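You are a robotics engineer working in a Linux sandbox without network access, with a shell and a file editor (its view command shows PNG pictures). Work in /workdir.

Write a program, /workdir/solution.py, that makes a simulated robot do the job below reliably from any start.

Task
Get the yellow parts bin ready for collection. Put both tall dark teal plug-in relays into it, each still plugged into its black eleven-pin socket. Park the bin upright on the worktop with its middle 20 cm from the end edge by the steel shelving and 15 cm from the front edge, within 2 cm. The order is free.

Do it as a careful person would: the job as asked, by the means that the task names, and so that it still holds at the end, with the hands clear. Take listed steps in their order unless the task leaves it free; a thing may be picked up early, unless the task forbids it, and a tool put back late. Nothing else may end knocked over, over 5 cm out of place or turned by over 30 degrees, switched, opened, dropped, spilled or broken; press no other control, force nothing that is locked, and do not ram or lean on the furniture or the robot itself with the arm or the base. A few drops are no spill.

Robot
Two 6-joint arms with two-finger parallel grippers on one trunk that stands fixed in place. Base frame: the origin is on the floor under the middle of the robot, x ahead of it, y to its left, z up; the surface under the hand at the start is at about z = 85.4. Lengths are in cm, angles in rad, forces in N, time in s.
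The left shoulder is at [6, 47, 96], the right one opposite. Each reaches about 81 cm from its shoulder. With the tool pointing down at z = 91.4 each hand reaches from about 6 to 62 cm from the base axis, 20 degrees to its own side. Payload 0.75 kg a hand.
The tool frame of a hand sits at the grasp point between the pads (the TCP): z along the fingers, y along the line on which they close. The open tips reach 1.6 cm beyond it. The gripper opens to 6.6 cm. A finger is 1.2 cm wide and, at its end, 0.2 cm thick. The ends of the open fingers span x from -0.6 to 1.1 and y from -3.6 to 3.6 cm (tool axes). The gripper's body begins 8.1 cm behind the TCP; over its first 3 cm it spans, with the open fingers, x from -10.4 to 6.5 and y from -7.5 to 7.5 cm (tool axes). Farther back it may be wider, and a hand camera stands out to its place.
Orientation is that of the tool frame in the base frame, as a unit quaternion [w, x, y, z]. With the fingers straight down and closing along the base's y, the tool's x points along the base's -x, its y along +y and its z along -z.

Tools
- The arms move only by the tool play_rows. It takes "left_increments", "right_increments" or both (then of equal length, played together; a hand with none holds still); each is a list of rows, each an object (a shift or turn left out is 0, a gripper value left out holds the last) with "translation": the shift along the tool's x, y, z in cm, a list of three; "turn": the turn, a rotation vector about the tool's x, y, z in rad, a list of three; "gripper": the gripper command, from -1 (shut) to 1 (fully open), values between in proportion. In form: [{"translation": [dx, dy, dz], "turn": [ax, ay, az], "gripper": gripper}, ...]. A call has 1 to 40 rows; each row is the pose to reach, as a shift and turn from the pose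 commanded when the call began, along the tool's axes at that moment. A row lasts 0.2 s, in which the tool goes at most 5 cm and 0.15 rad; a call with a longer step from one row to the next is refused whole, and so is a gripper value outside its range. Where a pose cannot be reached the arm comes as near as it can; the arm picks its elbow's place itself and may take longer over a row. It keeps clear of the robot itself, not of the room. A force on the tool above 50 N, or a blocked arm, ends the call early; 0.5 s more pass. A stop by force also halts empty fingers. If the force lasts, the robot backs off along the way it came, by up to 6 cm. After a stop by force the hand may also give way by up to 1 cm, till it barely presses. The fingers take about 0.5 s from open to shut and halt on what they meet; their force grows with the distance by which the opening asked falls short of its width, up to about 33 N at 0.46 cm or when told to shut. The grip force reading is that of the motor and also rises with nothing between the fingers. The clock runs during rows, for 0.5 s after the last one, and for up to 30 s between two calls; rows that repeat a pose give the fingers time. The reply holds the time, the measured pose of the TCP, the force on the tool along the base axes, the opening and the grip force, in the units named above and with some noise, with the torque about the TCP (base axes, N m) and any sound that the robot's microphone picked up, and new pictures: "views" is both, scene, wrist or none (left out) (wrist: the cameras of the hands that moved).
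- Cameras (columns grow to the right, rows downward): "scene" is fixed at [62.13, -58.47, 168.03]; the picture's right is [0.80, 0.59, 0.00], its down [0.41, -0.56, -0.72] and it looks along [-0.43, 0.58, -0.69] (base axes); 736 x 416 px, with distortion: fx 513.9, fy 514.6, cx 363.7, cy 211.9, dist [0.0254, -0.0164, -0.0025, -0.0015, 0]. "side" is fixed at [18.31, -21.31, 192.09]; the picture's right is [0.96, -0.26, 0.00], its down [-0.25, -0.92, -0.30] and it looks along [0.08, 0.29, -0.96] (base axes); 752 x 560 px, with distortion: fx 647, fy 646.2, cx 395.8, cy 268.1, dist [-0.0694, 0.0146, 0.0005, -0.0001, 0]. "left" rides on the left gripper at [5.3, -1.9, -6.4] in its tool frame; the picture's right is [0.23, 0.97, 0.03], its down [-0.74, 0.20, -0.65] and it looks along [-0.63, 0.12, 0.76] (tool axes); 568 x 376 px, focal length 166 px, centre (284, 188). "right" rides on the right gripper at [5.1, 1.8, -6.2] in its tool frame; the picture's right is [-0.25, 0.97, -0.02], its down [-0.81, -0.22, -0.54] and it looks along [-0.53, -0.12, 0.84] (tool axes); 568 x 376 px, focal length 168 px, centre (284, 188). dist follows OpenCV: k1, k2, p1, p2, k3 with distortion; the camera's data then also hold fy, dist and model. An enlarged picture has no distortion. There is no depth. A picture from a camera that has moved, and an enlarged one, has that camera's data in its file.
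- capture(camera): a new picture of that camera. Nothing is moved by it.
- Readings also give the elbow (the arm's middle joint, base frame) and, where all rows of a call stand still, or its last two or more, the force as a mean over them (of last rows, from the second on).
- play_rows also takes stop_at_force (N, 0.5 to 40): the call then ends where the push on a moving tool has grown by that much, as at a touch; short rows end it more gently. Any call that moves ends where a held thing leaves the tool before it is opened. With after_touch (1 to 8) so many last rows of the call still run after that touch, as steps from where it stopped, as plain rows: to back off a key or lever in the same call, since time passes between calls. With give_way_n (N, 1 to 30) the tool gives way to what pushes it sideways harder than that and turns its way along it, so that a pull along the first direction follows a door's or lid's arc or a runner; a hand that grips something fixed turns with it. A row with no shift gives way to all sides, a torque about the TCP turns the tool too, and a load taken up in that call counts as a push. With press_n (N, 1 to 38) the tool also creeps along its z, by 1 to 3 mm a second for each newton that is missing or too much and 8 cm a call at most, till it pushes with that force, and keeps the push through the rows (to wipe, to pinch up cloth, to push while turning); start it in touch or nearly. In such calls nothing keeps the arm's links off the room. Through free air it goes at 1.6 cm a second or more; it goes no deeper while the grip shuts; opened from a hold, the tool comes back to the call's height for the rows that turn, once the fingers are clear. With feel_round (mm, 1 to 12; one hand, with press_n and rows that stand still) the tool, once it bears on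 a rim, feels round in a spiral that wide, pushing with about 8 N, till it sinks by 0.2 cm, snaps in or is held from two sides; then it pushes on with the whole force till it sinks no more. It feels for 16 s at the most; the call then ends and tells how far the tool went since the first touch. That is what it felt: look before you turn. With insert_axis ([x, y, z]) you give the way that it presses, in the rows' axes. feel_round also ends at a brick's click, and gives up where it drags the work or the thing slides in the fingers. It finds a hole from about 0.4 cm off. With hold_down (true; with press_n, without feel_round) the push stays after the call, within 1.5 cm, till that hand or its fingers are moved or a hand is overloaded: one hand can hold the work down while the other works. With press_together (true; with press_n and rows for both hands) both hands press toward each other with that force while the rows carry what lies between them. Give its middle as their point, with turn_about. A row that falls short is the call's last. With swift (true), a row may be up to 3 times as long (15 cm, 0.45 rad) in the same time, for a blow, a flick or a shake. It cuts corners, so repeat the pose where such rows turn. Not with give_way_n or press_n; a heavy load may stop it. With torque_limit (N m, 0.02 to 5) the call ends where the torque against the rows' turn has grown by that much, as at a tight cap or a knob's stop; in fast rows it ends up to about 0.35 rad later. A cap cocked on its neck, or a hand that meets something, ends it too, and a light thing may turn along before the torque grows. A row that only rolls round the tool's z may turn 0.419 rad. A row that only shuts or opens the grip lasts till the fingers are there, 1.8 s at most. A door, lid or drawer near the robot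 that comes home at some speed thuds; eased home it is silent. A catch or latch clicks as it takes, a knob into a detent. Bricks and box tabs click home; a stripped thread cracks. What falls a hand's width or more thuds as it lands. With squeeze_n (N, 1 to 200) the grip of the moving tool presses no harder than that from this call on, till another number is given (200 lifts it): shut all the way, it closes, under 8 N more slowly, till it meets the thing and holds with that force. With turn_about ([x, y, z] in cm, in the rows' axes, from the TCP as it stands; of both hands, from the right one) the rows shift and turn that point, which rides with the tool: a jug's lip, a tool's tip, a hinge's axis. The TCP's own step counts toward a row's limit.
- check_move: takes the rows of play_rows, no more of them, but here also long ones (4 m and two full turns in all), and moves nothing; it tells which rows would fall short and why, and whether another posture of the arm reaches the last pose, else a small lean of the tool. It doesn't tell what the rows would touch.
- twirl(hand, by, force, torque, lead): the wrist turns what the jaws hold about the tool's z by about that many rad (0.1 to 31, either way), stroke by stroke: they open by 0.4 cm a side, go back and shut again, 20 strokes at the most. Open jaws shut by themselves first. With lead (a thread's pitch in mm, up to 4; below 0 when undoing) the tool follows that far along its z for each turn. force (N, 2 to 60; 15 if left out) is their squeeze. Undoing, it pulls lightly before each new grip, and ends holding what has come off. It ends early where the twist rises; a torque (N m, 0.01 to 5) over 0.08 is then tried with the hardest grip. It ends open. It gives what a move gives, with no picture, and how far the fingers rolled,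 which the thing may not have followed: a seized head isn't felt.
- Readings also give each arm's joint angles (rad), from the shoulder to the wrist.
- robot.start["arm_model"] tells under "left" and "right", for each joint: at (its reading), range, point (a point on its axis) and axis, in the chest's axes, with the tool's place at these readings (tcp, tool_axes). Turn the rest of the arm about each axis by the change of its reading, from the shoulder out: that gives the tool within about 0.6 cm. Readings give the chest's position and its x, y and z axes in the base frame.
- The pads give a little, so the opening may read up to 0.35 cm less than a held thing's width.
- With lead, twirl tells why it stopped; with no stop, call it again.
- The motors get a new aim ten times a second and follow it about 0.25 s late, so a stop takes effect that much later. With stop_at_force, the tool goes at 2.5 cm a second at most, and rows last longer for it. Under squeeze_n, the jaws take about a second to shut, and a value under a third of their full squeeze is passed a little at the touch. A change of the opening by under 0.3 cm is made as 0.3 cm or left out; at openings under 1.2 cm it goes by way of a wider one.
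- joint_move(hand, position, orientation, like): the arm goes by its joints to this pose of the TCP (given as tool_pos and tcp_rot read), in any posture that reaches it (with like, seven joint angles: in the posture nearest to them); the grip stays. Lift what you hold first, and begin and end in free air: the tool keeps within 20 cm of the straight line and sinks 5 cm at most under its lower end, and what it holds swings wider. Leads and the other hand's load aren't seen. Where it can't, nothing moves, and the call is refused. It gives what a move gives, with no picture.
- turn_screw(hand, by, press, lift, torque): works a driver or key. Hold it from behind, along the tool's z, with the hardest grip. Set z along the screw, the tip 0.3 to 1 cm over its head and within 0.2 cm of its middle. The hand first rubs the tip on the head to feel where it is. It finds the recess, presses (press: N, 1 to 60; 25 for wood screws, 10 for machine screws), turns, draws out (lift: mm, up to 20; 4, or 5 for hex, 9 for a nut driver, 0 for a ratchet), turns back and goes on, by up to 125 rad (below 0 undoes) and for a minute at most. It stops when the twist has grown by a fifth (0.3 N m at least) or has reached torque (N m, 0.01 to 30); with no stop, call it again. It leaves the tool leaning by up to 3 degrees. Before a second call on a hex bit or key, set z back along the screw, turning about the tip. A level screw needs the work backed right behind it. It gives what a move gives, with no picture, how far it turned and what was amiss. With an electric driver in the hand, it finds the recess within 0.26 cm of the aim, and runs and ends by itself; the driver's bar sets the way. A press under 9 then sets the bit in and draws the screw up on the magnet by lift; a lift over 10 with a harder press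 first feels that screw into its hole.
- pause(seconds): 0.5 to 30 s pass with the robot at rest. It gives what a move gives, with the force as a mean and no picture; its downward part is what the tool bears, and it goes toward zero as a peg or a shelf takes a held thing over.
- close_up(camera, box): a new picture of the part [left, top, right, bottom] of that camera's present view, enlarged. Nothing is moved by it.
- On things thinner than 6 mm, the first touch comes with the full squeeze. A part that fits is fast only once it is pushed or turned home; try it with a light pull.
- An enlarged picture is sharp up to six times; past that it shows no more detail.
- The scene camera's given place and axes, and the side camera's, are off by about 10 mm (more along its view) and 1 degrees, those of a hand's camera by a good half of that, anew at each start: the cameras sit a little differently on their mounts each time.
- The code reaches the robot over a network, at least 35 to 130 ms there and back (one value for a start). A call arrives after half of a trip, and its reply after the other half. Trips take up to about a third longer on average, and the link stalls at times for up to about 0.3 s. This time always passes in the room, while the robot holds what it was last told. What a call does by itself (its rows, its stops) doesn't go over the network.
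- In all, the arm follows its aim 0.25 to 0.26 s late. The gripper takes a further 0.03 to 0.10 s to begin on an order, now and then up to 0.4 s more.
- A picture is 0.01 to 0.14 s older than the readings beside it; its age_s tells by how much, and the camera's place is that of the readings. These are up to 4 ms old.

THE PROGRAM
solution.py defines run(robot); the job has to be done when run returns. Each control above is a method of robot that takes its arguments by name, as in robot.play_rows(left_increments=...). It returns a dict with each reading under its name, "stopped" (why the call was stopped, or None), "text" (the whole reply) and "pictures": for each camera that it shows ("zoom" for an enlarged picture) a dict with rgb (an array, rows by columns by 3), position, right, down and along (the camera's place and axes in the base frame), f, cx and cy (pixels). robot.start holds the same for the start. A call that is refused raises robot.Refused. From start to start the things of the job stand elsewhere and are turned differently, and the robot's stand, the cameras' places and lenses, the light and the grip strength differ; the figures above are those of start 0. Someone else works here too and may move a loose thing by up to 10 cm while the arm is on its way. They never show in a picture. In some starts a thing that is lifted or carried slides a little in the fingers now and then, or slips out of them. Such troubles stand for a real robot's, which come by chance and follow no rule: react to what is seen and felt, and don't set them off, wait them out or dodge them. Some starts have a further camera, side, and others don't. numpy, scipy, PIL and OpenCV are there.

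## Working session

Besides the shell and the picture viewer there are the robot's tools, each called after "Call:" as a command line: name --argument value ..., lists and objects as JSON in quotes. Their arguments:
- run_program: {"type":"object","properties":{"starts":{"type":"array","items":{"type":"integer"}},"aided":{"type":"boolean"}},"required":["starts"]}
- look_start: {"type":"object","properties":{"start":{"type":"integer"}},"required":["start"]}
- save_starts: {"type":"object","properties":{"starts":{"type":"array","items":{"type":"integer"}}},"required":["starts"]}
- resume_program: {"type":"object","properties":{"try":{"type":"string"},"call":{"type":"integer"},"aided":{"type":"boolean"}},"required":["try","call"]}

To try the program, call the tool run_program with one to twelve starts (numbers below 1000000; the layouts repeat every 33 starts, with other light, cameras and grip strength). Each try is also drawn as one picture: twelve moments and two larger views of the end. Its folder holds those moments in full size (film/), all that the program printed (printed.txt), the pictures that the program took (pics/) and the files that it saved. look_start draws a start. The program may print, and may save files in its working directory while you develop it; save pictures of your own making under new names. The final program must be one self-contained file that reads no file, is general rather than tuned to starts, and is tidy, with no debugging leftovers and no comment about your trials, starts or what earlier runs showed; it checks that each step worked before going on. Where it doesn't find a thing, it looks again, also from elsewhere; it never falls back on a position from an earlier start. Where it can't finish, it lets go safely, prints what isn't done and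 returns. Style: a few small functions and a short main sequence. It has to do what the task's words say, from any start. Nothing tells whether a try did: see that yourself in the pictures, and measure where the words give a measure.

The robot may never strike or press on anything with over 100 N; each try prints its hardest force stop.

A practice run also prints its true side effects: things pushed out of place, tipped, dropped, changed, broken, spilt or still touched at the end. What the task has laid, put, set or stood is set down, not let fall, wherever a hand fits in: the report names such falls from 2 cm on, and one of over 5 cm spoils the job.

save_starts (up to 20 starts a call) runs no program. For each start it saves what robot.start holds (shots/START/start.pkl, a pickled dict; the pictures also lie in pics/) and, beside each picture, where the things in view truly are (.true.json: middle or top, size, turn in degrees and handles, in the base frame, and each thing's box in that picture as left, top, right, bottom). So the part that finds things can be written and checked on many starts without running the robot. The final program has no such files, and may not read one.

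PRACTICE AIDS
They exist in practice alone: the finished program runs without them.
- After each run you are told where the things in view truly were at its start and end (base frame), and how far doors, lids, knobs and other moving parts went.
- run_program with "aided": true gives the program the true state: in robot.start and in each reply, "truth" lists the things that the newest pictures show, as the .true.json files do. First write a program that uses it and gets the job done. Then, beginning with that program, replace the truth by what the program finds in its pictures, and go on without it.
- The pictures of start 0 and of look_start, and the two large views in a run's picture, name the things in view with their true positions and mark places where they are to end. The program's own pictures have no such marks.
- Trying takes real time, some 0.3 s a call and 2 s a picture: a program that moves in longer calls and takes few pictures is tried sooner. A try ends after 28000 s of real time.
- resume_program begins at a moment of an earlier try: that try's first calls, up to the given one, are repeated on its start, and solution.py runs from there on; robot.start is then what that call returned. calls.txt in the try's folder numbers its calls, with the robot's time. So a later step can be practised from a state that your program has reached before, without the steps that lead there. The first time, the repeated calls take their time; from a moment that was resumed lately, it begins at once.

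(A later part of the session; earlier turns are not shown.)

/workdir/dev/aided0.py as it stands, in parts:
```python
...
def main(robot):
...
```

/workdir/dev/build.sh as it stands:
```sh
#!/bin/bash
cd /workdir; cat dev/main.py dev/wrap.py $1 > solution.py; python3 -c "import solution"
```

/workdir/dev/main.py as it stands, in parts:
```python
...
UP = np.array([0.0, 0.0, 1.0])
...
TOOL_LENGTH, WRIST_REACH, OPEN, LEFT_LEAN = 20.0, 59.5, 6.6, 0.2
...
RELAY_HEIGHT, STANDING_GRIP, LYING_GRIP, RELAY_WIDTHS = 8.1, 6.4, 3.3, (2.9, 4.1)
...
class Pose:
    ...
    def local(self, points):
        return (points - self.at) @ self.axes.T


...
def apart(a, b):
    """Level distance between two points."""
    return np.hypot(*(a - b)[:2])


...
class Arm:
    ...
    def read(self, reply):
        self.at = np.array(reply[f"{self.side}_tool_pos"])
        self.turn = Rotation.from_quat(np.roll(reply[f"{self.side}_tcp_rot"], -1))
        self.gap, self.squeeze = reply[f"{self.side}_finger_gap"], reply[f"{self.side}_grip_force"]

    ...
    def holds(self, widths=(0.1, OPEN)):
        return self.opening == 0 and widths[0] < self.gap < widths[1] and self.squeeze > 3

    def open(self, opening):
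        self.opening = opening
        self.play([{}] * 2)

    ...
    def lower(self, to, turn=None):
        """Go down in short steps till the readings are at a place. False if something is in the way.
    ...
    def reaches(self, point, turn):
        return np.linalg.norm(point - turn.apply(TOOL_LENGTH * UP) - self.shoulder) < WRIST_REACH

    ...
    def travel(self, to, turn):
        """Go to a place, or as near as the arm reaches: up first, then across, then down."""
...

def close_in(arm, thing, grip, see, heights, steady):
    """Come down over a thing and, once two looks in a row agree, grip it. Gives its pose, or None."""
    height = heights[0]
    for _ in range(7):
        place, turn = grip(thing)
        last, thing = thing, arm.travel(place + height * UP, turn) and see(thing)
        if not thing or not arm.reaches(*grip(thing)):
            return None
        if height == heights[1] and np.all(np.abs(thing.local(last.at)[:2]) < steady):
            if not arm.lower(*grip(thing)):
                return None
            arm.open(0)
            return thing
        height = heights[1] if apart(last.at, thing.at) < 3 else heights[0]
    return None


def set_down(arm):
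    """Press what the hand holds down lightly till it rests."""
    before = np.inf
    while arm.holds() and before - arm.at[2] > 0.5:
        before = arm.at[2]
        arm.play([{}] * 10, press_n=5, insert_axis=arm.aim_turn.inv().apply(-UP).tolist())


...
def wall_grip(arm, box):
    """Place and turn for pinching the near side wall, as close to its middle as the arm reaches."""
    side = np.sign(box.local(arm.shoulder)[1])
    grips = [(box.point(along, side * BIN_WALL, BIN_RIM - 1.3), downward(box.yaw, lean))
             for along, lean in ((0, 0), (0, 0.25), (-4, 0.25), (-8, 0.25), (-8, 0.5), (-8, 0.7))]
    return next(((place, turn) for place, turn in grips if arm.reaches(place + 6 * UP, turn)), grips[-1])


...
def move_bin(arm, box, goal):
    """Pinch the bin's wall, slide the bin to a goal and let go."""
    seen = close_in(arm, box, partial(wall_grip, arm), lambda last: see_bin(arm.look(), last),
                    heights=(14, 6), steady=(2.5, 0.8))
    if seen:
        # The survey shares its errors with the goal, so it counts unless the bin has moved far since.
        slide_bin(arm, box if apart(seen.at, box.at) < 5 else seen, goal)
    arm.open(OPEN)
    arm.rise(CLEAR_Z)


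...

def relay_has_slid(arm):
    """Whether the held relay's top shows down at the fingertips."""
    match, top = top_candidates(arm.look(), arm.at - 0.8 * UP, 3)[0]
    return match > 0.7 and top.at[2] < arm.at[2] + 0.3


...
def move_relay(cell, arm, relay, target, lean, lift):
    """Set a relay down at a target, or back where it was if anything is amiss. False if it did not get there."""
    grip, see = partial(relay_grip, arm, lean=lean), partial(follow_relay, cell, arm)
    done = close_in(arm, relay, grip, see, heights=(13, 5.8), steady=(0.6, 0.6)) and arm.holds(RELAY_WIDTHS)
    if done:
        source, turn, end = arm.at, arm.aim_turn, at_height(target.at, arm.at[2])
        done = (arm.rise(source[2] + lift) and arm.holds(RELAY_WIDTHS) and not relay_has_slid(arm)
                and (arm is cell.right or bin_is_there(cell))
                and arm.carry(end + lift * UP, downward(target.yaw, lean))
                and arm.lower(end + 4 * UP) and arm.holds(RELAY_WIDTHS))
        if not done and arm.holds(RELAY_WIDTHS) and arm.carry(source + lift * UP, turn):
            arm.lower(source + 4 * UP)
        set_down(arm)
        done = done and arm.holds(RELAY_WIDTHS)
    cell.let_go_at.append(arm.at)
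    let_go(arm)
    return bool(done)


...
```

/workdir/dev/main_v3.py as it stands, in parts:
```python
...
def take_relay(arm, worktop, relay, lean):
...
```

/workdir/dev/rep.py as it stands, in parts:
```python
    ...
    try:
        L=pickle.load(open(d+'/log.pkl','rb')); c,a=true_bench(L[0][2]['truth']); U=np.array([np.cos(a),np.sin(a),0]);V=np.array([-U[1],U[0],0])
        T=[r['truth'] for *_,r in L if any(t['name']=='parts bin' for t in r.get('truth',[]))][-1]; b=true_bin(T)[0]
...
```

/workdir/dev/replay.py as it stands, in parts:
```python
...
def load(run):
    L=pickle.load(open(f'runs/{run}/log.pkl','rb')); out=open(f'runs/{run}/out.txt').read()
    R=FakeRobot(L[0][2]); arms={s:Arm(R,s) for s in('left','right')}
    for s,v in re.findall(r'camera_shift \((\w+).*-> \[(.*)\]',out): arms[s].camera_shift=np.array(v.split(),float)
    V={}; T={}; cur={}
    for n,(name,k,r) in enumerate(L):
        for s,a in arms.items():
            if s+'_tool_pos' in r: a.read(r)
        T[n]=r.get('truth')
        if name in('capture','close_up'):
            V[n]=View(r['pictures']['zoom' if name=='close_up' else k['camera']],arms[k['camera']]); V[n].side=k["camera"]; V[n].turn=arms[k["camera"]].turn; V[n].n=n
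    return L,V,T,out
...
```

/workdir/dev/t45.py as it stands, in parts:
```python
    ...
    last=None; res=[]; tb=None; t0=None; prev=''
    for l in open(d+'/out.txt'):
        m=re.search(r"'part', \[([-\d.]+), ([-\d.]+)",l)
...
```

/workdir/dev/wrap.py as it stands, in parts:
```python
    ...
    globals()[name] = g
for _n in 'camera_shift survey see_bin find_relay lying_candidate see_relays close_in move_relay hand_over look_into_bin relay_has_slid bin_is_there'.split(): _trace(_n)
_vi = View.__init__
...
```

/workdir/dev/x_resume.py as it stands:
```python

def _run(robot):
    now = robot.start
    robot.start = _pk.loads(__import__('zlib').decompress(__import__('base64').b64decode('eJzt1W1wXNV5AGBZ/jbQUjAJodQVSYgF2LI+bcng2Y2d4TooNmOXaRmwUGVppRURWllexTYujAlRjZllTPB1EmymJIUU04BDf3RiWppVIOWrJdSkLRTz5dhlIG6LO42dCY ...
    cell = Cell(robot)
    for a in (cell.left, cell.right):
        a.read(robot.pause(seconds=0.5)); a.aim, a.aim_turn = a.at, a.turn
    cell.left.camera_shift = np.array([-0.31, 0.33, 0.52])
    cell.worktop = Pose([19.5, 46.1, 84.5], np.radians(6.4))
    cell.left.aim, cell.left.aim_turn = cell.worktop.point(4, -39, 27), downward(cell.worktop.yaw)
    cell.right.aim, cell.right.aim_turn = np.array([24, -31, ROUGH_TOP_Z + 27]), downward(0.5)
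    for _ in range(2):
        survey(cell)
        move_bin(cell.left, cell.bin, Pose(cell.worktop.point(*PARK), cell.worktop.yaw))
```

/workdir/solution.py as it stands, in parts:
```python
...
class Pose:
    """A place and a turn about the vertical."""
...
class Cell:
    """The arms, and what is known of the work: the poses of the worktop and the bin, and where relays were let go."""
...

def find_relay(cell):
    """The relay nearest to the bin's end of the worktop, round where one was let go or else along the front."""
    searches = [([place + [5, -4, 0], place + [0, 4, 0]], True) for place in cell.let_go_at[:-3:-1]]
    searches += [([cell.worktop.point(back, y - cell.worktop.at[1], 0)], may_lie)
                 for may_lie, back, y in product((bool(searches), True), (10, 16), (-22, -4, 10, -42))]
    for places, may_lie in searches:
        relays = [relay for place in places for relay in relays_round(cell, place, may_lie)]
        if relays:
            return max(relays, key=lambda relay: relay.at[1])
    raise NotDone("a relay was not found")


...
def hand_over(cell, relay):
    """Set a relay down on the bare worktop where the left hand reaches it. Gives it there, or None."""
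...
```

View /tmp/a.png

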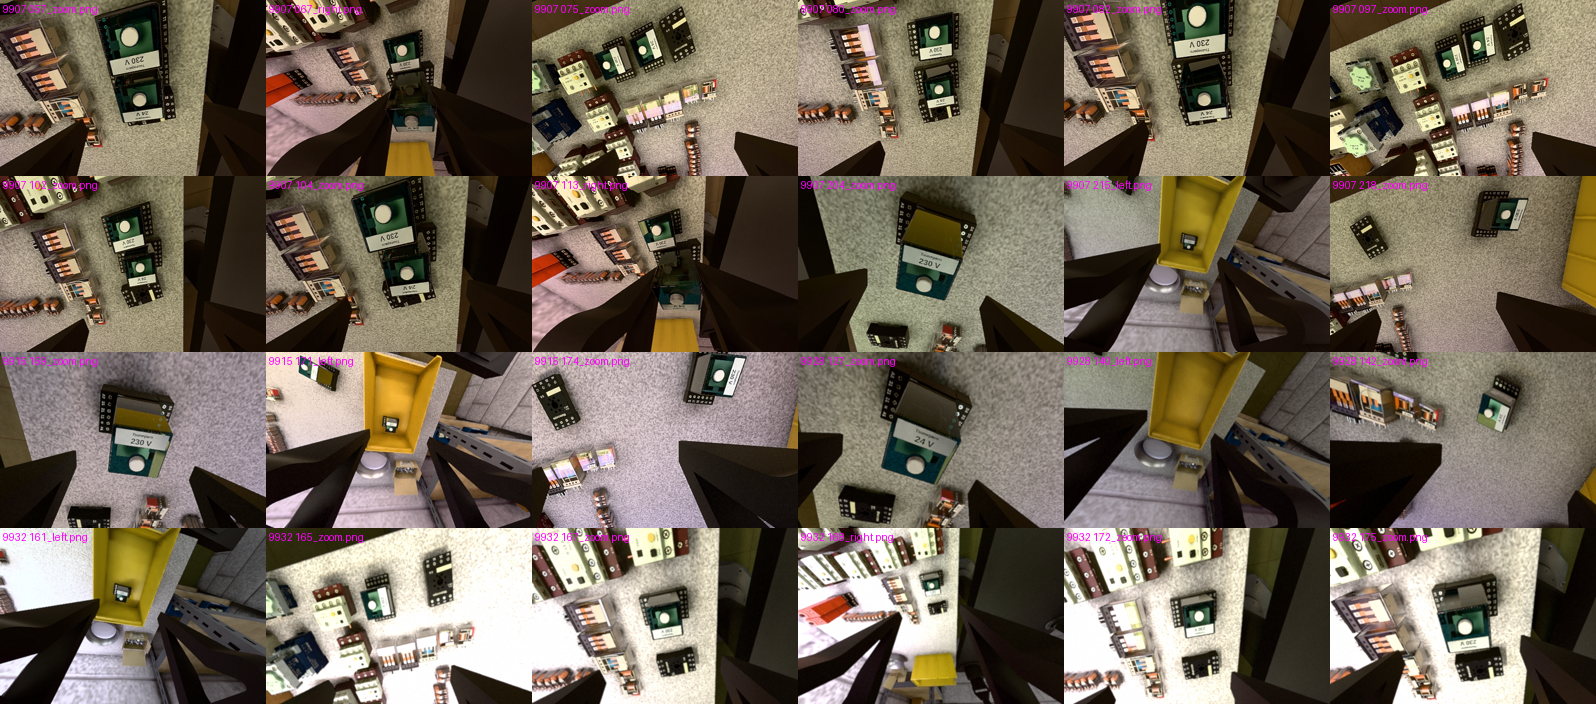

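```bash
cd /workdir && python3 - <<'E'
s=open('dev/main.py').read()
old=s[s.index('def close_in('):s.index('def set_down(')]
new='''def close_in(arm, thing, grip, see, heights, steady):
    """Come down over a thing till two looks in a row agree. Gives its pose, or None."""
    height = heights[0]
    for _ in range(7):
        place, turn = grip(thing)
        last, thing = thing, arm.travel(place + height * UP, turn) and see(thing)
        if not thing or not arm.reaches(*grip(thing)):
            return None
        if height == heights[1] and np.all(np.abs(thing.local(last.at)[:2]) < steady):
            return thing
        height = heights[1] if apart(last.at, thing.at) < 3 else heights[0]
    return None


def pinch(arm, place, turn, opening=OPEN):
    """Go down to a place and shut the fingers. If they land on something they open, which edges it aside."""
    arm.opening = opening
    arrived = arm.lower(place, turn)
    arm.open(0 if arrived else OPEN)
    return arrived


'''
s=s.replace(old,new)
s=s.replace('''    if seen:
        # The survey''','''    if seen and pinch(arm, *wall_grip(arm, seen)):
        # The survey''')
s=s.replace('''def relay_has_slid(arm):''','''def take_relay(cell, arm, relay, lean):
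    """Grip a relay. One that has fallen over may lie close to other things, so the fingers go in less wide open."""
    grip, see = partial(relay_grip, arm, lean=lean), partial(follow_relay, cell, arm)
    for opening in (5.2, 4.5, 4.2) if relay.lying else (OPEN,):
        relay = relay and close_in(arm, relay, grip, see, heights=(13, 5.8), steady=(0.6, 0.6))
        if relay and pinch(arm, *grip(relay), opening):
            return arm.holds(RELAY_WIDTHS)
    return False


def relay_has_slid(arm):''')
s=s.replace('''    grip, see = partial(relay_grip, arm, lean=lean), partial(follow_relay, cell, arm)
    done = close_in(arm, relay, grip, see, heights=(13, 5.8), steady=(0.6, 0.6)) and arm.holds(RELAY_WIDTHS)
''','''    done = take_relay(cell, arm, relay, lean)
''')
open('dev/main.py','w').write(s)
E
sed -i 's/close_in move_relay/close_in pinch move_relay/' dev/wrap.py; diff dev/main_v9.py dev/main.py; dev/build.sh
```

```text
474c474
<     """Come down over a thing and, once two looks in a row agree, grip it. Gives its pose, or None."""
---
>     """Come down over a thing till two looks in a row agree. Gives its pose, or None."""
482,484d481
<             if not arm.lower(*grip(thing)):
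<                 return None
<             arm.open(0)
489a487,494
> def pinch(arm, place, turn, opening=OPEN):
>     """Go down to a place and shut the fingers. If they land on something they open, which edges it aside."""
>     arm.opening = opening
>     arrived = arm.lower(place, turn)
>     arm.open(0 if arrived else OPEN)
>     return arrived
> 
> 
580c585
<     if seen:
---
>     if seen and pinch(arm, *wall_grip(arm, seen)):
688a694,703
> def take_relay(cell, arm, relay, lean):
>     """Grip a relay. One that has fallen over may lie close to other things, so the fingers go in less wide open."""
>     grip, see = partial(relay_grip, arm, lean=lean), partial(follow_relay, cell, arm)
>     for opening in (5.2, 4.5, 4.2) if relay.lying else (OPEN,):
>         relay = relay and close_in(arm, relay, grip, see, heights=(13, 5.8), steady=(0.6, 0.6))
>         if relay and pinch(arm, *grip(relay), opening):
>             return arm.holds(RELAY_WIDTHS)
>     return False
> 
> 
705,706c720
<     grip, see = partial(relay_grip, arm, lean=lean), partial(follow_relay, cell, arm)
<     done = close_in(arm, relay, grip, see, heights=(13, 5.8), steady=(0.6, 0.6)) and arm.holds(RELAY_WIDTHS)
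---
>     done = take_relay(cell, arm, relay, lean)
```

Call:
run_program --starts '[9900,7262]' --aided true

```text
start 9900: the program ran to its end; ended at 310 s after 199 calls; force stops 0; side effects: none; picture: runs/021_start9900/film.png
truly, at the start (base frame, cm): eleven-pin relay socket middle [32.4, -17.2, 86.6], turned -87.0 degrees; parts bin middle [35.7, 9.4, 91.7], turned -87.0 degrees; eleven-pin relay socket middle [32.6, -21.4, 86.6], turned -87.0 degrees; sorting worktop top [55.4, -26.0, 85.4], turned -87.0 degrees; relay test button middle [32.5, -17.7, 93.7], slid to -0.0 (shut 0.0, open 0.2); relay test button middle [32.6, -21.9, 93.7], slid to -0.0 (shut 0.0, open 0.2); teal plug-in relay middle [32.4, -17.2, 90.0], turned -87.0 degrees; teal plug-in relay middle [32.6, -21.4, 90.0], turned -87.0 degrees; eight-pin relay socket middle [31.7, -12.3, 86.6], turned -83.0 degrees; relay armature middle [39.7, -14.7, 87.0], slid to -0.0 (shut 0.0, open 0.2); eight-pin relay middle [42.3, -14.6, 87.2], turned -87.0 degrees; miniature relay middle [40.8, -10.8, 86.5], turned -87.0 degrees; overload relay middle [32.8, -28.7, 88.7], turned -86.0 degrees; relay armature middle [40.5, -18.3, 87.0], slid to -0.0 (shut 0.0, open 0.2); miniature relay middle [41.0, -7.5, 86.5], turned -93.0 degrees; eleven-pin relay middle [43.1, -18.1, 87.2], turned -85.0 degrees
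truly, at the end (base frame, cm): eleven-pin relay socket middle [42.6, 29.5, 87.0], turned 7.0 degrees; parts bin middle [37.4, 28.9, 91.7], turned -86.0 degrees; eleven-pin relay socket middle [33.2, 29.3, 87.0], turned 6.0 degrees; 0.1-30 s delay dial middle [39.5, -37.9, 98.0], turned to 0.0 degrees (shut -135.0, open 135.0); timer release catch middle [37.4, -38.2, 94.6], turned to -0.0 degrees (shut 0.0, open 16.0); pneumatic timer middle [39.5, -37.9, 95.1], turned -82.0 degrees; 10-180 s delay dial middle [30.5, -39.7, 90.7], turned to -0.0 degrees (shut -135.0, open 135.0); overload relay middle [32.8, -28.7, 88.7], turned -86.0 degrees; pneumatic timer middle [30.5, -39.7, 87.9], turned -89.0 degrees; timer release catch middle [28.4, -39.7, 87.3], turned to -0.0 degrees (shut 0.0, open 16.0); relay test button middle [33.8, 29.3, 94.1], slid to -0.0 (shut 0.0, open 0.2); overload relay middle [40.0, -27.5, 88.7], turned -84.0 degrees; control relay middle [39.4, -38.0, 89.1], turned -82.0 degrees; teal plug-in relay middle [33.3, 29.3, 90.4], turned 5.0 degrees; contact block plunger middle [30.8, -48.1, 89.1], slid to -0.0 (shut 0.0, open 0.3); auxiliary contact block middle [30.8, -46.8, 87.3], turned -86.0 degrees
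truly, parts that move: relay test button slides from 0 (shut) to 2 (open) mm: -0 at the start, -0 to -0 on the way, -0 at the end; relay armature slides from 0 (shut) to 2 (open) mm: -0 at the start, -0 to -0 on the way, -0 at the end; 0.1-30 s delay dial turns from -135 (shut) to 135 (open) degrees: 0 at the start, 0 to 0 on the way, 0 at the end; timer release catch turns from 0 (shut) to 16 (open) degrees: -0 at the start, -0 to -0 on the way, -0 at the end; 10-180 s delay dial turns from -135 (shut) to 135 (open) degrees: -0 at the start, -0 to -0 on the way, -0 at the end; timer release catch turns from 0 (shut) to 16 (open) degrees: -0 at the start, -0 to -0 on the way, -0 at the end; overload reset button slides from 0 (shut) to 2 (open) mm: -0 at the start, -0 to -0 on the way, -0 at the end; overload stop button slides from 0 (shut) to 2 (open) mm: -0 at the start, -0 to -0 on the way, -0 at the end

start 7262: the program ran to its end; ended at 280 s after 184 calls; force stops 0; side effects: none; picture: runs/021_start7262/film.png
truly, at the start (base frame, cm): eleven-pin relay socket middle [35.1, -24.3, 87.1], turned -96.0 degrees; parts bin middle [39.6, 9.4, 92.2], turned -96.0 degrees; eleven-pin relay socket middle [34.6, -28.4, 87.1], turned -96.0 degrees; sorting worktop top [56.4, -36.5, 85.9], turned -96.0 degrees; relay test button middle [35.1, -24.8, 94.2], slid to -0.0 (shut 0.0, open 0.2); relay test button middle [34.6, -28.9, 94.2], slid to -0.0 (shut 0.0, open 0.2); teal plug-in relay middle [35.1, -24.3, 90.5], turned -96.0 degrees; eight-pin relay socket middle [35.2, -19.3, 87.1], turned -92.0 degrees; teal plug-in relay middle [34.6, -28.4, 90.5], turned -96.0 degrees; miniature relay middle [45.1, -16.1, 87.0], turned -102.0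 degrees; relay armature middle [42.7, -22.9, 87.5], slid to -0.0 (shut 0.0, open 0.2); miniature relay middle [44.4, -19.2, 87.0], turned -96.0 degrees; eight-pin relay middle [45.3, -23.2, 87.7], turned -96.0 degrees; relay armature middle [42.9, -26.6, 87.5], slid to -0.0 (shut 0.0, open 0.2); eleven-pin relay middle [45.5, -26.8, 87.7], turned -94.0 degrees; overload relay middle [33.7, -35.6, 89.2], turned -95.0 degrees
truly, at the end (base frame, cm): eleven-pin relay socket middle [51.9, 20.4, 87.5], turned -4.0 degrees; parts bin middle [46.8, 20.8, 92.2], turned -96.0 degrees; eleven-pin relay socket middle [43.5, 21.2, 87.5], turned -4.0 degrees; sorting worktop top [56.4, -36.5, 85.9], turned -96.0 degrees; 0.1-30 s delay dial middle [38.9, -45.8, 98.5], turned to 0.0 degrees (shut -135.0, open 135.0); overload relay middle [33.7, -35.6, 89.2], turned -95.0 degrees; 10-180 s delay dial middle [30.3, -44.4, 91.3], turned to -0.0 degrees (shut -135.0, open 135.0); timer release catch middle [36.8, -45.8, 95.1], turned to -0.0 degrees (shut 0.0, open 16.0); relay test button middle [44.0, 21.2, 94.6], slid to -0.0 (shut 0.0, open 0.2); pneumatic timer middle [38.9, -45.8, 95.6], turned -91.0 degrees; pneumatic timer middle [30.3, -44.4, 88.4], turned -68.0 degrees; teal plug-in relay middle [43.5, 21.2, 90.9], turned -5.0 degrees; timer release catch middle [28.3, -45.1, 87.8], turned to -0.0 degrees (shut 0.0, open 16.0); overload relay middle [41.0, -35.7, 89.2], turned -93.0 degrees; eight-pin relay socket middle [35.2, -19.3, 87.1], turned -92.0 degrees; relay test button middle [52.4, 20.3, 94.6], slid to -0.0 (shut 0.0, open 0.2)
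truly, parts that move: relay test button slides from 0 (shut) to 2 (open) mm: -0 at the start, -0 to -0 on the way, -0 at the end; relay armature slides from 0 (shut) to 2 (open) mm: -0 at the start, -0 to -0 on the way, -0 at the end; 0.1-30 s delay dial turns from -135 (shut) to 135 (open) degrees: 0 at the start, 0 to 0 on the way, 0 at the end; 10-180 s delay dial turns from -135 (shut) to 135 (open) degrees: -0 at the start, -0 to -0 on the way, -0 at the end; timer release catch turns from 0 (shut) to 16 (open) degrees: -0 at the start, -0 to -0 on the way, -0 at the end; overload stop button slides from 0 (shut) to 2 (open) mm: -0 at the start, -0 to -0 on the way, -0 at the end; overload reset button slides from 0 (shut) to 2 (open) mm: -0 at the start, -0 to -0 on the way, -0 at the end; right screw box flap turns from 0 (shut) to 112 (open) degrees: 112 at the start, 112 to 112 on the way, 112 at the end
```

```bash
cd /workdir && grep -n 'camera_shift\|survey' runs/021_start9900/out.txt | cut -c1-160; grep -n -B8 -A12 'move_relay.*False' runs/021_start9900/out.txt | cut -c1-200 | head -40
cat > dev/mkresume.py <<'E'
# usage: mkresume.py logged_try  -> dev/x_resume2.py (state after the bin was parked)
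import sys,pickle,re,numpy as np
d='runs/'+sys.argv[1]; S=pickle.load(open(d+'/log.pkl','rb'))[0][2]; out=open(d+'/out.txt').read()
def plain(x):
    if isinstance(x,dict): return {k:plain(v) for k,v in x.items() if k not in('rgb','truth','text')}
    if isinstance(x,np.ndarray): return x.tolist()
    if isinstance(x,(list,tuple)): return [plain(v) for v in x]
    return x.item() if isinstance(x,np.generic) else x
sh={s:[float(t) for t in v.split()] for s,v in re.findall(r'camera_shift \((\w+).*-> \[(.*)\]',out)}
l=[l for l in out[:out.index('find_relay')].split('\n') if 'survey' in l][-1]
P=[[float(t) for t in m.split()] for m in re.findall(r'<([^>]*?)d>',l)]
open('dev/x_resume2.py','w').write(f'''
def _run(robot):
    robot.start = {plain(S)!r}
    for p in robot.start["pictures"].values(): p["rgb"] = np.zeros({S['pictures']['left']['rgb'].shape}, np.uint8)
    cell = Cell(robot)
    now = robot.pause(seconds=0.5)
    for a in (cell.left, cell.right):
        a.read(now); a.aim, a.aim_turn = a.at, a.turn; a.camera_shift = np.array({sh!r}[a.side])
    cell.worktop, cell.bin = [Pose(p[:3], np.radians(p[3])) for p in {P!r}]
    cell.let_go_at = [cell.right.at]
    for _ in range(4):
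        if hand_over(cell, find_relay(cell)): break
''')
E
python3 dev/mkresume.py 021_start9900 && dev/build.sh dev/x_resume2.py && tail -5 solution.py | cut -c1-200
```

```text
5:* camera_shift (left) -> [ 0.06  0.1  -0.02]
8:* camera_shift (right) -> [ 0.52  0.14 -0.22]
14:* survey () -> (<21.1 48.1 85.2 4d>, <36.3 9.9 85.2 4d>)
39:* survey () -> (<21.4 48.2 85.1 4d>, <37.7 29.3 85.1 4d>)
286:* survey () -> (<21.5 48.2 85.1 3d>, <38.0 29.3 85.1 3d>)
54-   52 75.4 r [32.44, -16.56, 91.83] gap 3.38 29.2 Fz 2.9
55-      T ('elev', [32.5, -17.2, 86.6], -87.0, 0)
56-* pinch (right) -> True
57-   53 77.6 r [32.39, -16.68, 96.96] gap 0.0 22.5 Fz 4.5 stopped in row 5 (right hand): the held thing left the tool; the commanded 
58-      T ('elev', [31.9, -17.2, 86.6], -81.0, 0)
59-   54 78.8 r [32.39, -16.68, 96.96] gap 4.97 0.0 Fz 0.3
60-   55 80.1 r [32.27, -16.84, 101.78] gap 4.97 0.1 Fz -8.6
61-   56 81.2 r [32.39, -16.73, 103.71] gap 6.58 0.1 Fz -7.8
62:* move_relay () -> False
63-* hand_over () -> None
64-   57 85.8 r [37.11, -20.72, 110.79] gap 6.58 0.1 Fz -10.5
65-* lying_candidate (V58) -> (0.33, <37.8 -37.7 88.4 -70d L>)
66-* see_relays (V58) -> (<32.9 -20.7 91.8 92d>, <32.3 -16.6 91.8 98d>)
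67-   59 89.2 r [32.35, -13.0, 110.99] gap 6.58 0.0 Fz -13.7
68-* lying_candidate (V60) -> (0.21, <39.2 -37.5 88.4 -0d L>)
69-* see_relays (V60) -> (<32.6 -20.6 91.6 92d>, <31.9 -16.4 92.0 98d>)
70-* find_relay () -> <31.9 -16.4 92.0 98d>
71-   61 95.7 r [31.99, -16.26, 104.21] gap 6.58 0.1 Fz 4.6
72-* see_relays (V62) -> (<31.9 -16.4 92.0 98d>, <32.5 -20.5 91.8 92d>)
73-   63 98.2 r [31.95, -16.4, 98.47] gap 6.58 0.0 Fz 6.3
74-* see_relays (V64) -> (<31.9 -16.5 91.7 96d>, <32.4 -20.7 91.7 91d>)
--
175-   129 198.9 r [32.54, -20.64, 92.05] gap 6.6 0.1 Fz 6.8
176-   130 200.1 r [32.54, -20.65, 92.03] gap 3.38 28.2 Fz 6.9
177-* pinch (right) -> True
178-   131 202.3 r [32.4, -21.02, 96.76] gap 0.0 22.0 Fz 1.9 stopped in row 4 (right hand): the held thing left the tool; the commanded 
179-      T ('elev', [31.9, -21.5, 86.6], -85.0, 0)
180-   132 203.7 r [32.4, -21.02, 96.76] gap 4.97 0.1 Fz 1.9
181-   133 205.1 r [32.32, -20.96, 101.71] gap 4.97 0.1 Fz -8.9
182-   134 206.3 r [32.37, -20.93, 103.94] gap 6.58 0.1 Fz -8.4
183:* move_relay () -> False
184-* hand_over () -> None
185-   135 210.9 r [37.14, -25.05, 110.58] gap 6.58 0.1 Fz -10.2
186-* lying_candidate (V136) -> (0.28, <37.8 -37.8 88.4 -70d L>)
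187-* see_relays (V136) -> (<32.4 -20.8 91.8 94d>)
188-   137 214.3 r [32.37, -17.19, 110.82] gap 6.58 0.2 Fz -11.8
189-* lying_candidate (V138) -> (0.31, <37.6 -37.4 88.4 -60d L>)
190-* see_relays (V138) -> (<32.0 -20.6 91.8 94d>)
191-* find_relay () -> <32.0 -20.6 91.8 94d>
192-   139 220.6 r [32.17, -20.41, 104.15] gap 6.58 0.0 Fz 5.2
        a.read(now); a.aim, a.aim_turn = a.at, a.turn; a.camera_shift = np.array({'left': [0.06, 0.1, -0.02], 'right': [0.52, 0.14, -0.22]}[a.side])
    cell.worktop, cell.bin = [Pose(p[:3], np.radians(p[3])) for p in [[21.4, 48.2, 85.1, 4.0], [37.7, 29.3, 85.1, 4.0]]]
    cell.let_go_at = [cell.right.at]
    for _ in range(4):
        if hand_over(cell, find_relay(cell)): break
```

Call:
resume_program --try "020_start9900" --call 58 --aided true

```text
start 9900: the program ran to its end; ended at 183 s after 60 calls; force stops 0; side effects: none; picture: runs/022_start9900/film.png
truly, at the start (base frame, cm): eleven-pin relay socket middle [32.4, -17.2, 86.6], turned -87.0 degrees; parts bin middle [35.7, 9.4, 91.7], turned -87.0 degrees; eleven-pin relay socket middle [32.6, -21.4, 86.6], turned -87.0 degrees; sorting worktop top [55.4, -26.0, 85.4], turned -87.0 degrees; relay test button middle [32.5, -17.7, 93.7], slid to -0.0 (shut 0.0, open 0.2); relay test button middle [32.6, -21.9, 93.7], slid to -0.0 (shut 0.0, open 0.2); teal plug-in relay middle [32.4, -17.2, 90.0], turned -87.0 degrees; teal plug-in relay middle [32.6, -21.4, 90.0], turned -87.0 degrees; eight-pin relay socket middle [31.7, -12.3, 86.6], turned -83.0 degrees; relay armature middle [39.7, -14.7, 87.0], slid to -0.0 (shut 0.0, open 0.2); eight-pin relay middle [42.3, -14.6, 87.2], turned -87.0 degrees; miniature relay middle [40.8, -10.8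, 86.5], turned -87.0 degrees; overload relay middle [32.8, -28.7, 88.7], turned -86.0 degrees; relay armature middle [40.5, -18.3, 87.0], slid to -0.0 (shut 0.0, open 0.2); miniature relay middle [41.0, -7.5, 86.5], turned -93.0 degrees; eleven-pin relay middle [43.1, -18.1, 87.2], turned -85.0 degrees
truly, at the end (base frame, cm): eleven-pin relay socket middle [35.8, 3.4, 87.3], turned 96.0 degrees; parts bin middle [37.0, 29.1, 91.7], turned -86.0 degrees; eleven-pin relay socket middle [32.3, -22.2, 86.6], turned -86.0 degrees; sorting worktop top [55.4, -26.0, 85.4], turned -87.0 degrees; teal plug-in relay middle [36.1, 0.1, 87.2], turned 44.0 degrees; relay test button middle [36.5, -3.6, 86.7], slid to -0.0 (shut 0.0, open 0.2); eight-pin relay socket middle [31.2, -10.3, 86.6], turned -72.0 degrees; relay armature middle [39.5, -7.6, 86.5], slid to -0.0 (shut 0.0, open 0.2); miniature relay middle [41.0, -7.5, 86.5], turned -91.0 degrees; relay armature middle [40.2, -10.9, 86.5], slid to -0.0 (shut 0.0, open 0.2); miniature relay middle [41.6, -10.4, 86.5], turned -81.0 degrees; relay armature middle [41.0, -14.7, 87.0], slid to -0.0 (shut 0.0, open 0.2); eight-pin relay middle [43.6, -14.4, 87.2], turned -84.0 degrees; relay test button middle [32.3, -22.8, 93.7], slid to -0.0 (shut 0.0, open 0.2); circuit-board relay middle [47.9, -11.1, 86.8], turned -87.0 degrees; teal plug-in relay middle [32.3, -22.2, 90.0], turned -86.0 degrees
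truly, parts that move: relay test button slides from 0 (shut) to 2 (open) mm: -0 at the start, -0 to -0 on the way, -0 at the end; relay armature slides from 0 (shut) to 2 (open) mm: -0 at the start, -0 to -0 on the way, -0 at the end; 0.1-30 s delay dial turns from -135 (shut) to 135 (open) degrees: 0 at the start, 0 to 0 on the way, 0 at the end; timer release catch turns from 0 (shut) to 16 (open) degrees: -0 at the start, -0 to -0 on the way, -0 at the end; 10-180 s delay dial turns from -135 (shut) to 135 (open) degrees: -0 at the start, -0 to -0 on the way, -0 at the end; timer release catch turns from 0 (shut) to 16 (open) degrees: -0 at the start, -0 to -0 on the way, -0 at the end; timer release catch turns from 0 (shut) to 16 (open) degrees: -0 at the start, -0 to -0 on the way, -0 at the end; overload stop button slides from 0 (shut) to 2 (open) mm: -0 at the start, -0 to -0 on the way, -0 at the end
```

```bash
cd /workdir && cut -c1-170 runs/022_start9900/out.txt | grep -v lying_cand
```

```text
      T ('elev', [35.7, -13.4, 87.3], 108.0, 91) ('part', [37.0, 29.1, 91.7], -86.0, 0) ('elev', [32.5, -21.5, 86.6], -87.0, 0)
   2 85.4 r [34.06, -6.93, 105.22] gap 6.58 0.0 Fz -9.3
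   3 90.0 r [38.5, -11.39, 111.61] gap 6.58 0.1 Fz -17.7
* see_relays (V4) -> (<32.7 -20.7 91.5 92d>, <36.9 -15.5 88.4 -70d L>)
   5 93.2 r [32.15, -6.42, 111.06] gap 6.58 0.1 Fz -10.5
* see_relays (V6) -> (<32.6 -20.9 91.0 97d>)
* find_relay () -> <36.9 -15.5 88.4 -70d L>
   7 100.2 r [36.96, -15.21, 104.81] gap 6.58 0.1 Fz 7.2
   8 101.4 r [37.05, -15.33, 101.34] gap 6.58 0.0 Fz 6.2
* see_relays (V9) -> (<32.4 -20.6 91.4 91d>, <36.5 -15.3 88.4 -70d L>)
   10 104.1 r [36.87, -15.19, 95.76] gap 6.58 0.0 Fz 6.4
* see_relays (V11) -> (<32.3 -20.8 91.4 92d>, <36.7 -15.3 88.4 -75d L>)
* close_in (right) -> <36.7 -15.3 88.4 -75d L>
   12 106.6 r [36.6, -15.14, 94.23] gap 5.17 0.0 Fz 4.6
   13 107.8 r [36.63, -15.09, 92.82] gap 5.17 0.0 Fz 5.9
   14 109.0 r [36.74, -14.97, 91.25] gap 5.17 0.1 Fz 6.2
   15 110.2 r [36.83, -14.9, 90.6] gap 5.08 0.2 Fz 20.5
   16 111.4 r [37.05, -14.76, 90.51] gap 5.05 0.1 Fz 34.0
      T ('elev', [35.7, -13.4, 87.3], 109.0, 91)
   17 113.7 r [37.06, -14.75, 90.56] gap 6.6 0.0 Fz 1.9 right hand out of reach, approached as far as the arm can: row 1 (row 1: th
      T ('elev', [35.7, -13.4, 87.3], 108.0, 91)
* pinch (right) -> False
   18 115.5 r [36.3, -15.9, 96.89] gap 6.6 0.1 Fz -8.8
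   19 116.9 r [36.66, -15.44, 103.14] gap 6.6 0.2 Fz -7.4
* see_relays (V20) -> (<32.4 -20.6 91.4 92d>, <36.7 -15.3 88.4 -70d L>)
   21 119.5 r [36.97, -14.92, 96.54] gap 6.6 0.1 Fz 5.5
* see_relays (V22) -> (<32.3 -20.7 91.3 92d>, <36.7 -15.3 88.4 -75d L>)
* close_in (right) -> <36.7 -15.3 88.4 -75d L>
   23 122.0 r [36.89, -15.0, 94.84] gap 4.5 0.1 Fz 5.4
   24 123.2 r [36.91, -14.98, 93.42] gap 4.5 0.0 Fz 4.8
   25 124.5 r [36.99, -14.96, 92.07] gap 4.5 0.0 Fz 6.2
   26 125.7 r [36.83, -15.15, 90.59] gap 4.5 0.0 Fz 5.9
   27 127.0 r [36.77, -15.13, 89.06] gap 4.5 0.1 Fz 6.7
   28 127.9 r [36.75, -15.17, 88.34] gap 4.5 0.0 Fz 6.4
   29 129.1 r [36.78, -15.18, 88.3] gap 3.4 28.4 Fz 5.5
      T ('elev', [36.1, -13.3, 87.3], 108.0, 90)
* pinch (right) -> True
   30 131.4 r [36.33, -15.84, 94.51] gap 0.0 21.2 Fz 3.7 stopped in row 5 (right hand): the held thing left the tool; the commanded 
      T ('elev', [35.8, -13.9, 87.3], 107.0, 91)
   31 132.6 r [36.39, -15.88, 94.53] gap 4.95 0.1 Fz 1.1
   32 133.9 r [36.29, -16.06, 99.17] gap 4.95 0.1 Fz -8.0
   33 135.4 r [36.51, -15.9, 103.8] gap 6.6 0.1 Fz -7.3
* move_relay () -> False
* hand_over () -> None
   34 140.3 r [41.09, -19.96, 110.91] gap 6.6 0.0 Fz -13.7
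* see_relays (V35) -> (<32.7 -20.9 90.2 92d>, <37.1 -16.4 88.4 -75d L>)
   36 143.8 r [36.41, -12.12, 110.76] gap 6.6 0.0 Fz -14.4
* see_relays (V37) -> (<32.6 -20.8 91.5 92d>, <36.9 -16.2 88.4 -75d L>)
* find_relay () -> <36.9 -16.2 88.4 -75d L>
   38 150.4 r [37.06, -15.92, 104.0] gap 6.6 0.1 Fz 5.4
   39 151.6 r [36.92, -16.11, 100.44] gap 6.6 0.1 Fz 3.9
* see_relays (V40) -> (<32.4 -20.7 91.5 92d>, <36.7 -16.0 88.4 -80d L>)
   41 154.3 r [36.79, -16.19, 94.99] gap 6.6 0.1 Fz 7.3
* see_relays (V42) -> (<32.3 -20.8 91.4 92d>, <36.5 -15.8 88.4 -75d L>)
* close_in (right) -> <36.5 -15.8 88.4 -75d L>
   43 156.7 r [36.83, -16.06, 93.49] gap 5.2 0.2 Fz 6.4
   44 157.9 r [36.79, -15.89, 92.03] gap 5.2 0.1 Fz 6.4
   45 159.0 r [36.68, -15.85, 90.56] gap 5.2 0.0 Fz 5.4
   46 160.2 r [36.53, -15.69, 89.27] gap 5.2 0.2 Fz 11.0
      T ('elev', [32.5, -21.7, 86.6], -87.0, 0)
   47 161.2 r [36.38, -15.82, 88.15] gap 5.2 0.1 Fz 6.6
      T ('elev', [32.5, -22.0, 86.6], -87.0, 0)
   48 162.9 r [36.39, -15.87, 88.09] gap 3.38 28.0 Fz 9.7
* pinch (right) -> True
   49 164.5 r [36.15, -16.29, 92.71] gap 3.38 27.9 Fz -10.8
      T ('elev', [35.5, -14.3, 91.8], -143.0, 89) ('elev', [32.3, -22.2, 86.6], -86.0, 0)
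* relay_has_slid (right) -> False
   51 167.7 r [35.77, 0.9, 94.36] gap 3.38 27.9 Fz -8.9
      T ('elev', [35.8, 3.1, 93.4], -4.0, 90)
   52 168.9 r [35.77, 1.07, 92.71] gap 3.38 27.6 Fz 4.7
      T ('elev', [35.8, 3.2, 91.7], -18.0, 90)
   53 170.1 r [35.74, 1.01, 91.67] gap 3.38 27.5 Fz 0.6
      T ('elev', [35.7, 3.1, 90.7], -43.0, 89)
   54 171.1 r [35.68, 1.13, 92.3] gap 3.38 27.7 Fz -7.1
      T ('elev', [35.7, 3.2, 91.3], -21.0, 90)
   55 173.7 r [35.72, 1.25, 89.52] gap 3.38 27.5 Fz 3.8 press_n insert_axis
      T ('elev', [35.7, 3.3, 88.5], -5.0, 90)
   56 176.2 r [35.76, 1.35, 88.26] gap 3.38 28.3 Fz 6.3 press_n insert_axis
      T ('elev', [35.8, 3.4, 87.3], 95.0, 90)
   57 178.8 r [35.76, 1.35, 88.26] gap 3.38 27.8 Fz 7.6 press_n insert_axis
      T ('elev', [35.8, 3.4, 87.3], 96.0, 90)
   58 180.0 r [35.7, 1.33, 88.25] gap 4.97 0.1 Fz 5.9
   59 181.4 r [35.8, 1.35, 94.12] gap 4.97 0.1 Fz -6.9
   60 183.4 r [33.36, -2.41, 102.6] gap 6.58 0.1 Fz -3.8
* move_relay () -> True
* hand_over () -> <35.7 1.1 88.4 94d L>
```

View /workdir/runs/022_start9900/film.png

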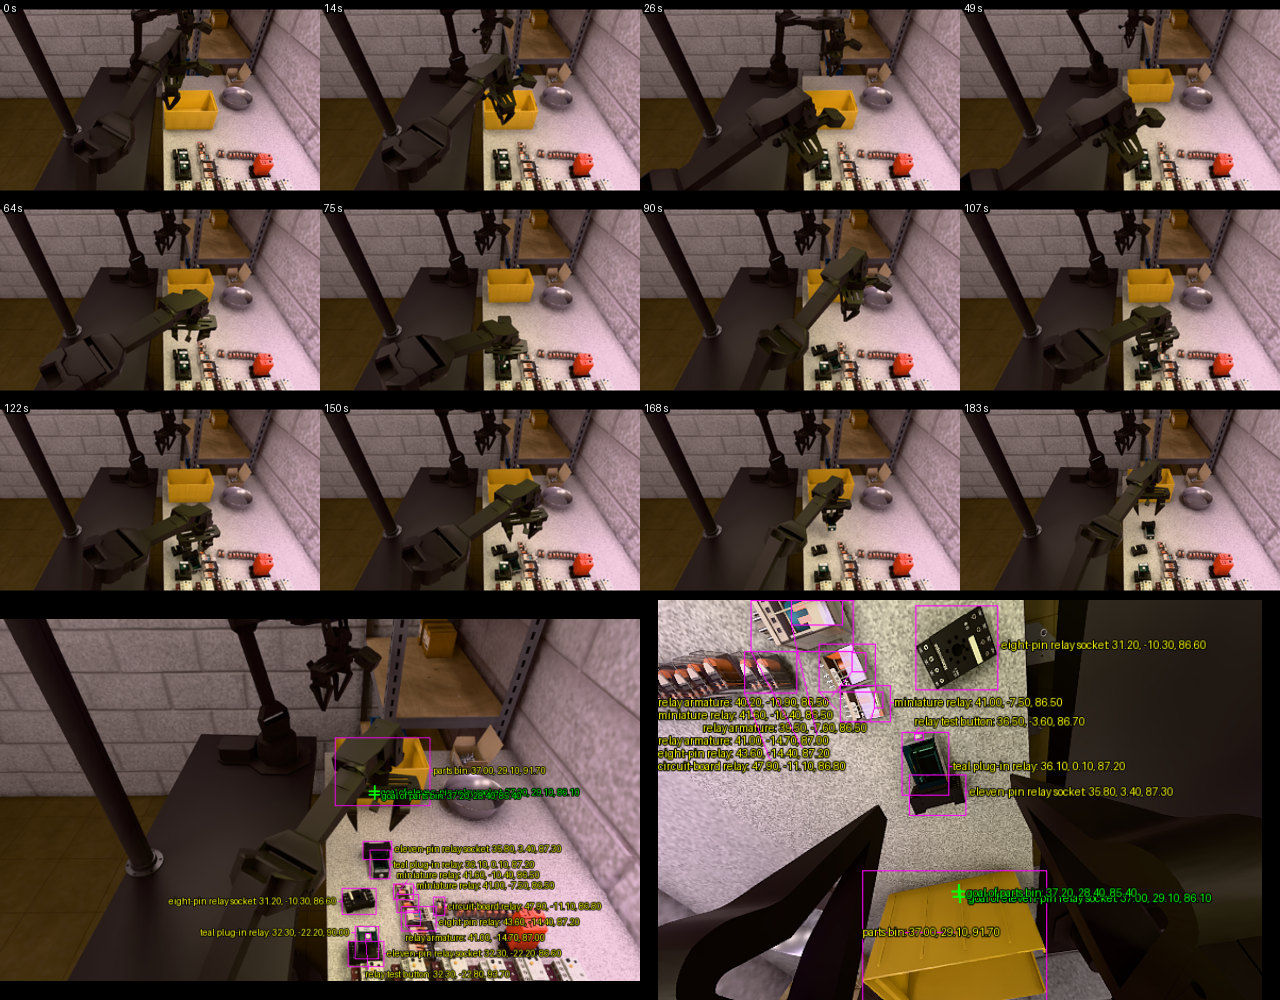

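```bash
cd /workdir && cp dev/main.py dev/main_v10.py && cp dev/main.py solution.py && python3 -c "import solution" && awk 'length>120' solution.py | wc -l && grep -n 'truth\|pickle\|open("' solution.py; wc -l solution.py
```

```text
0
788 solution.py
```

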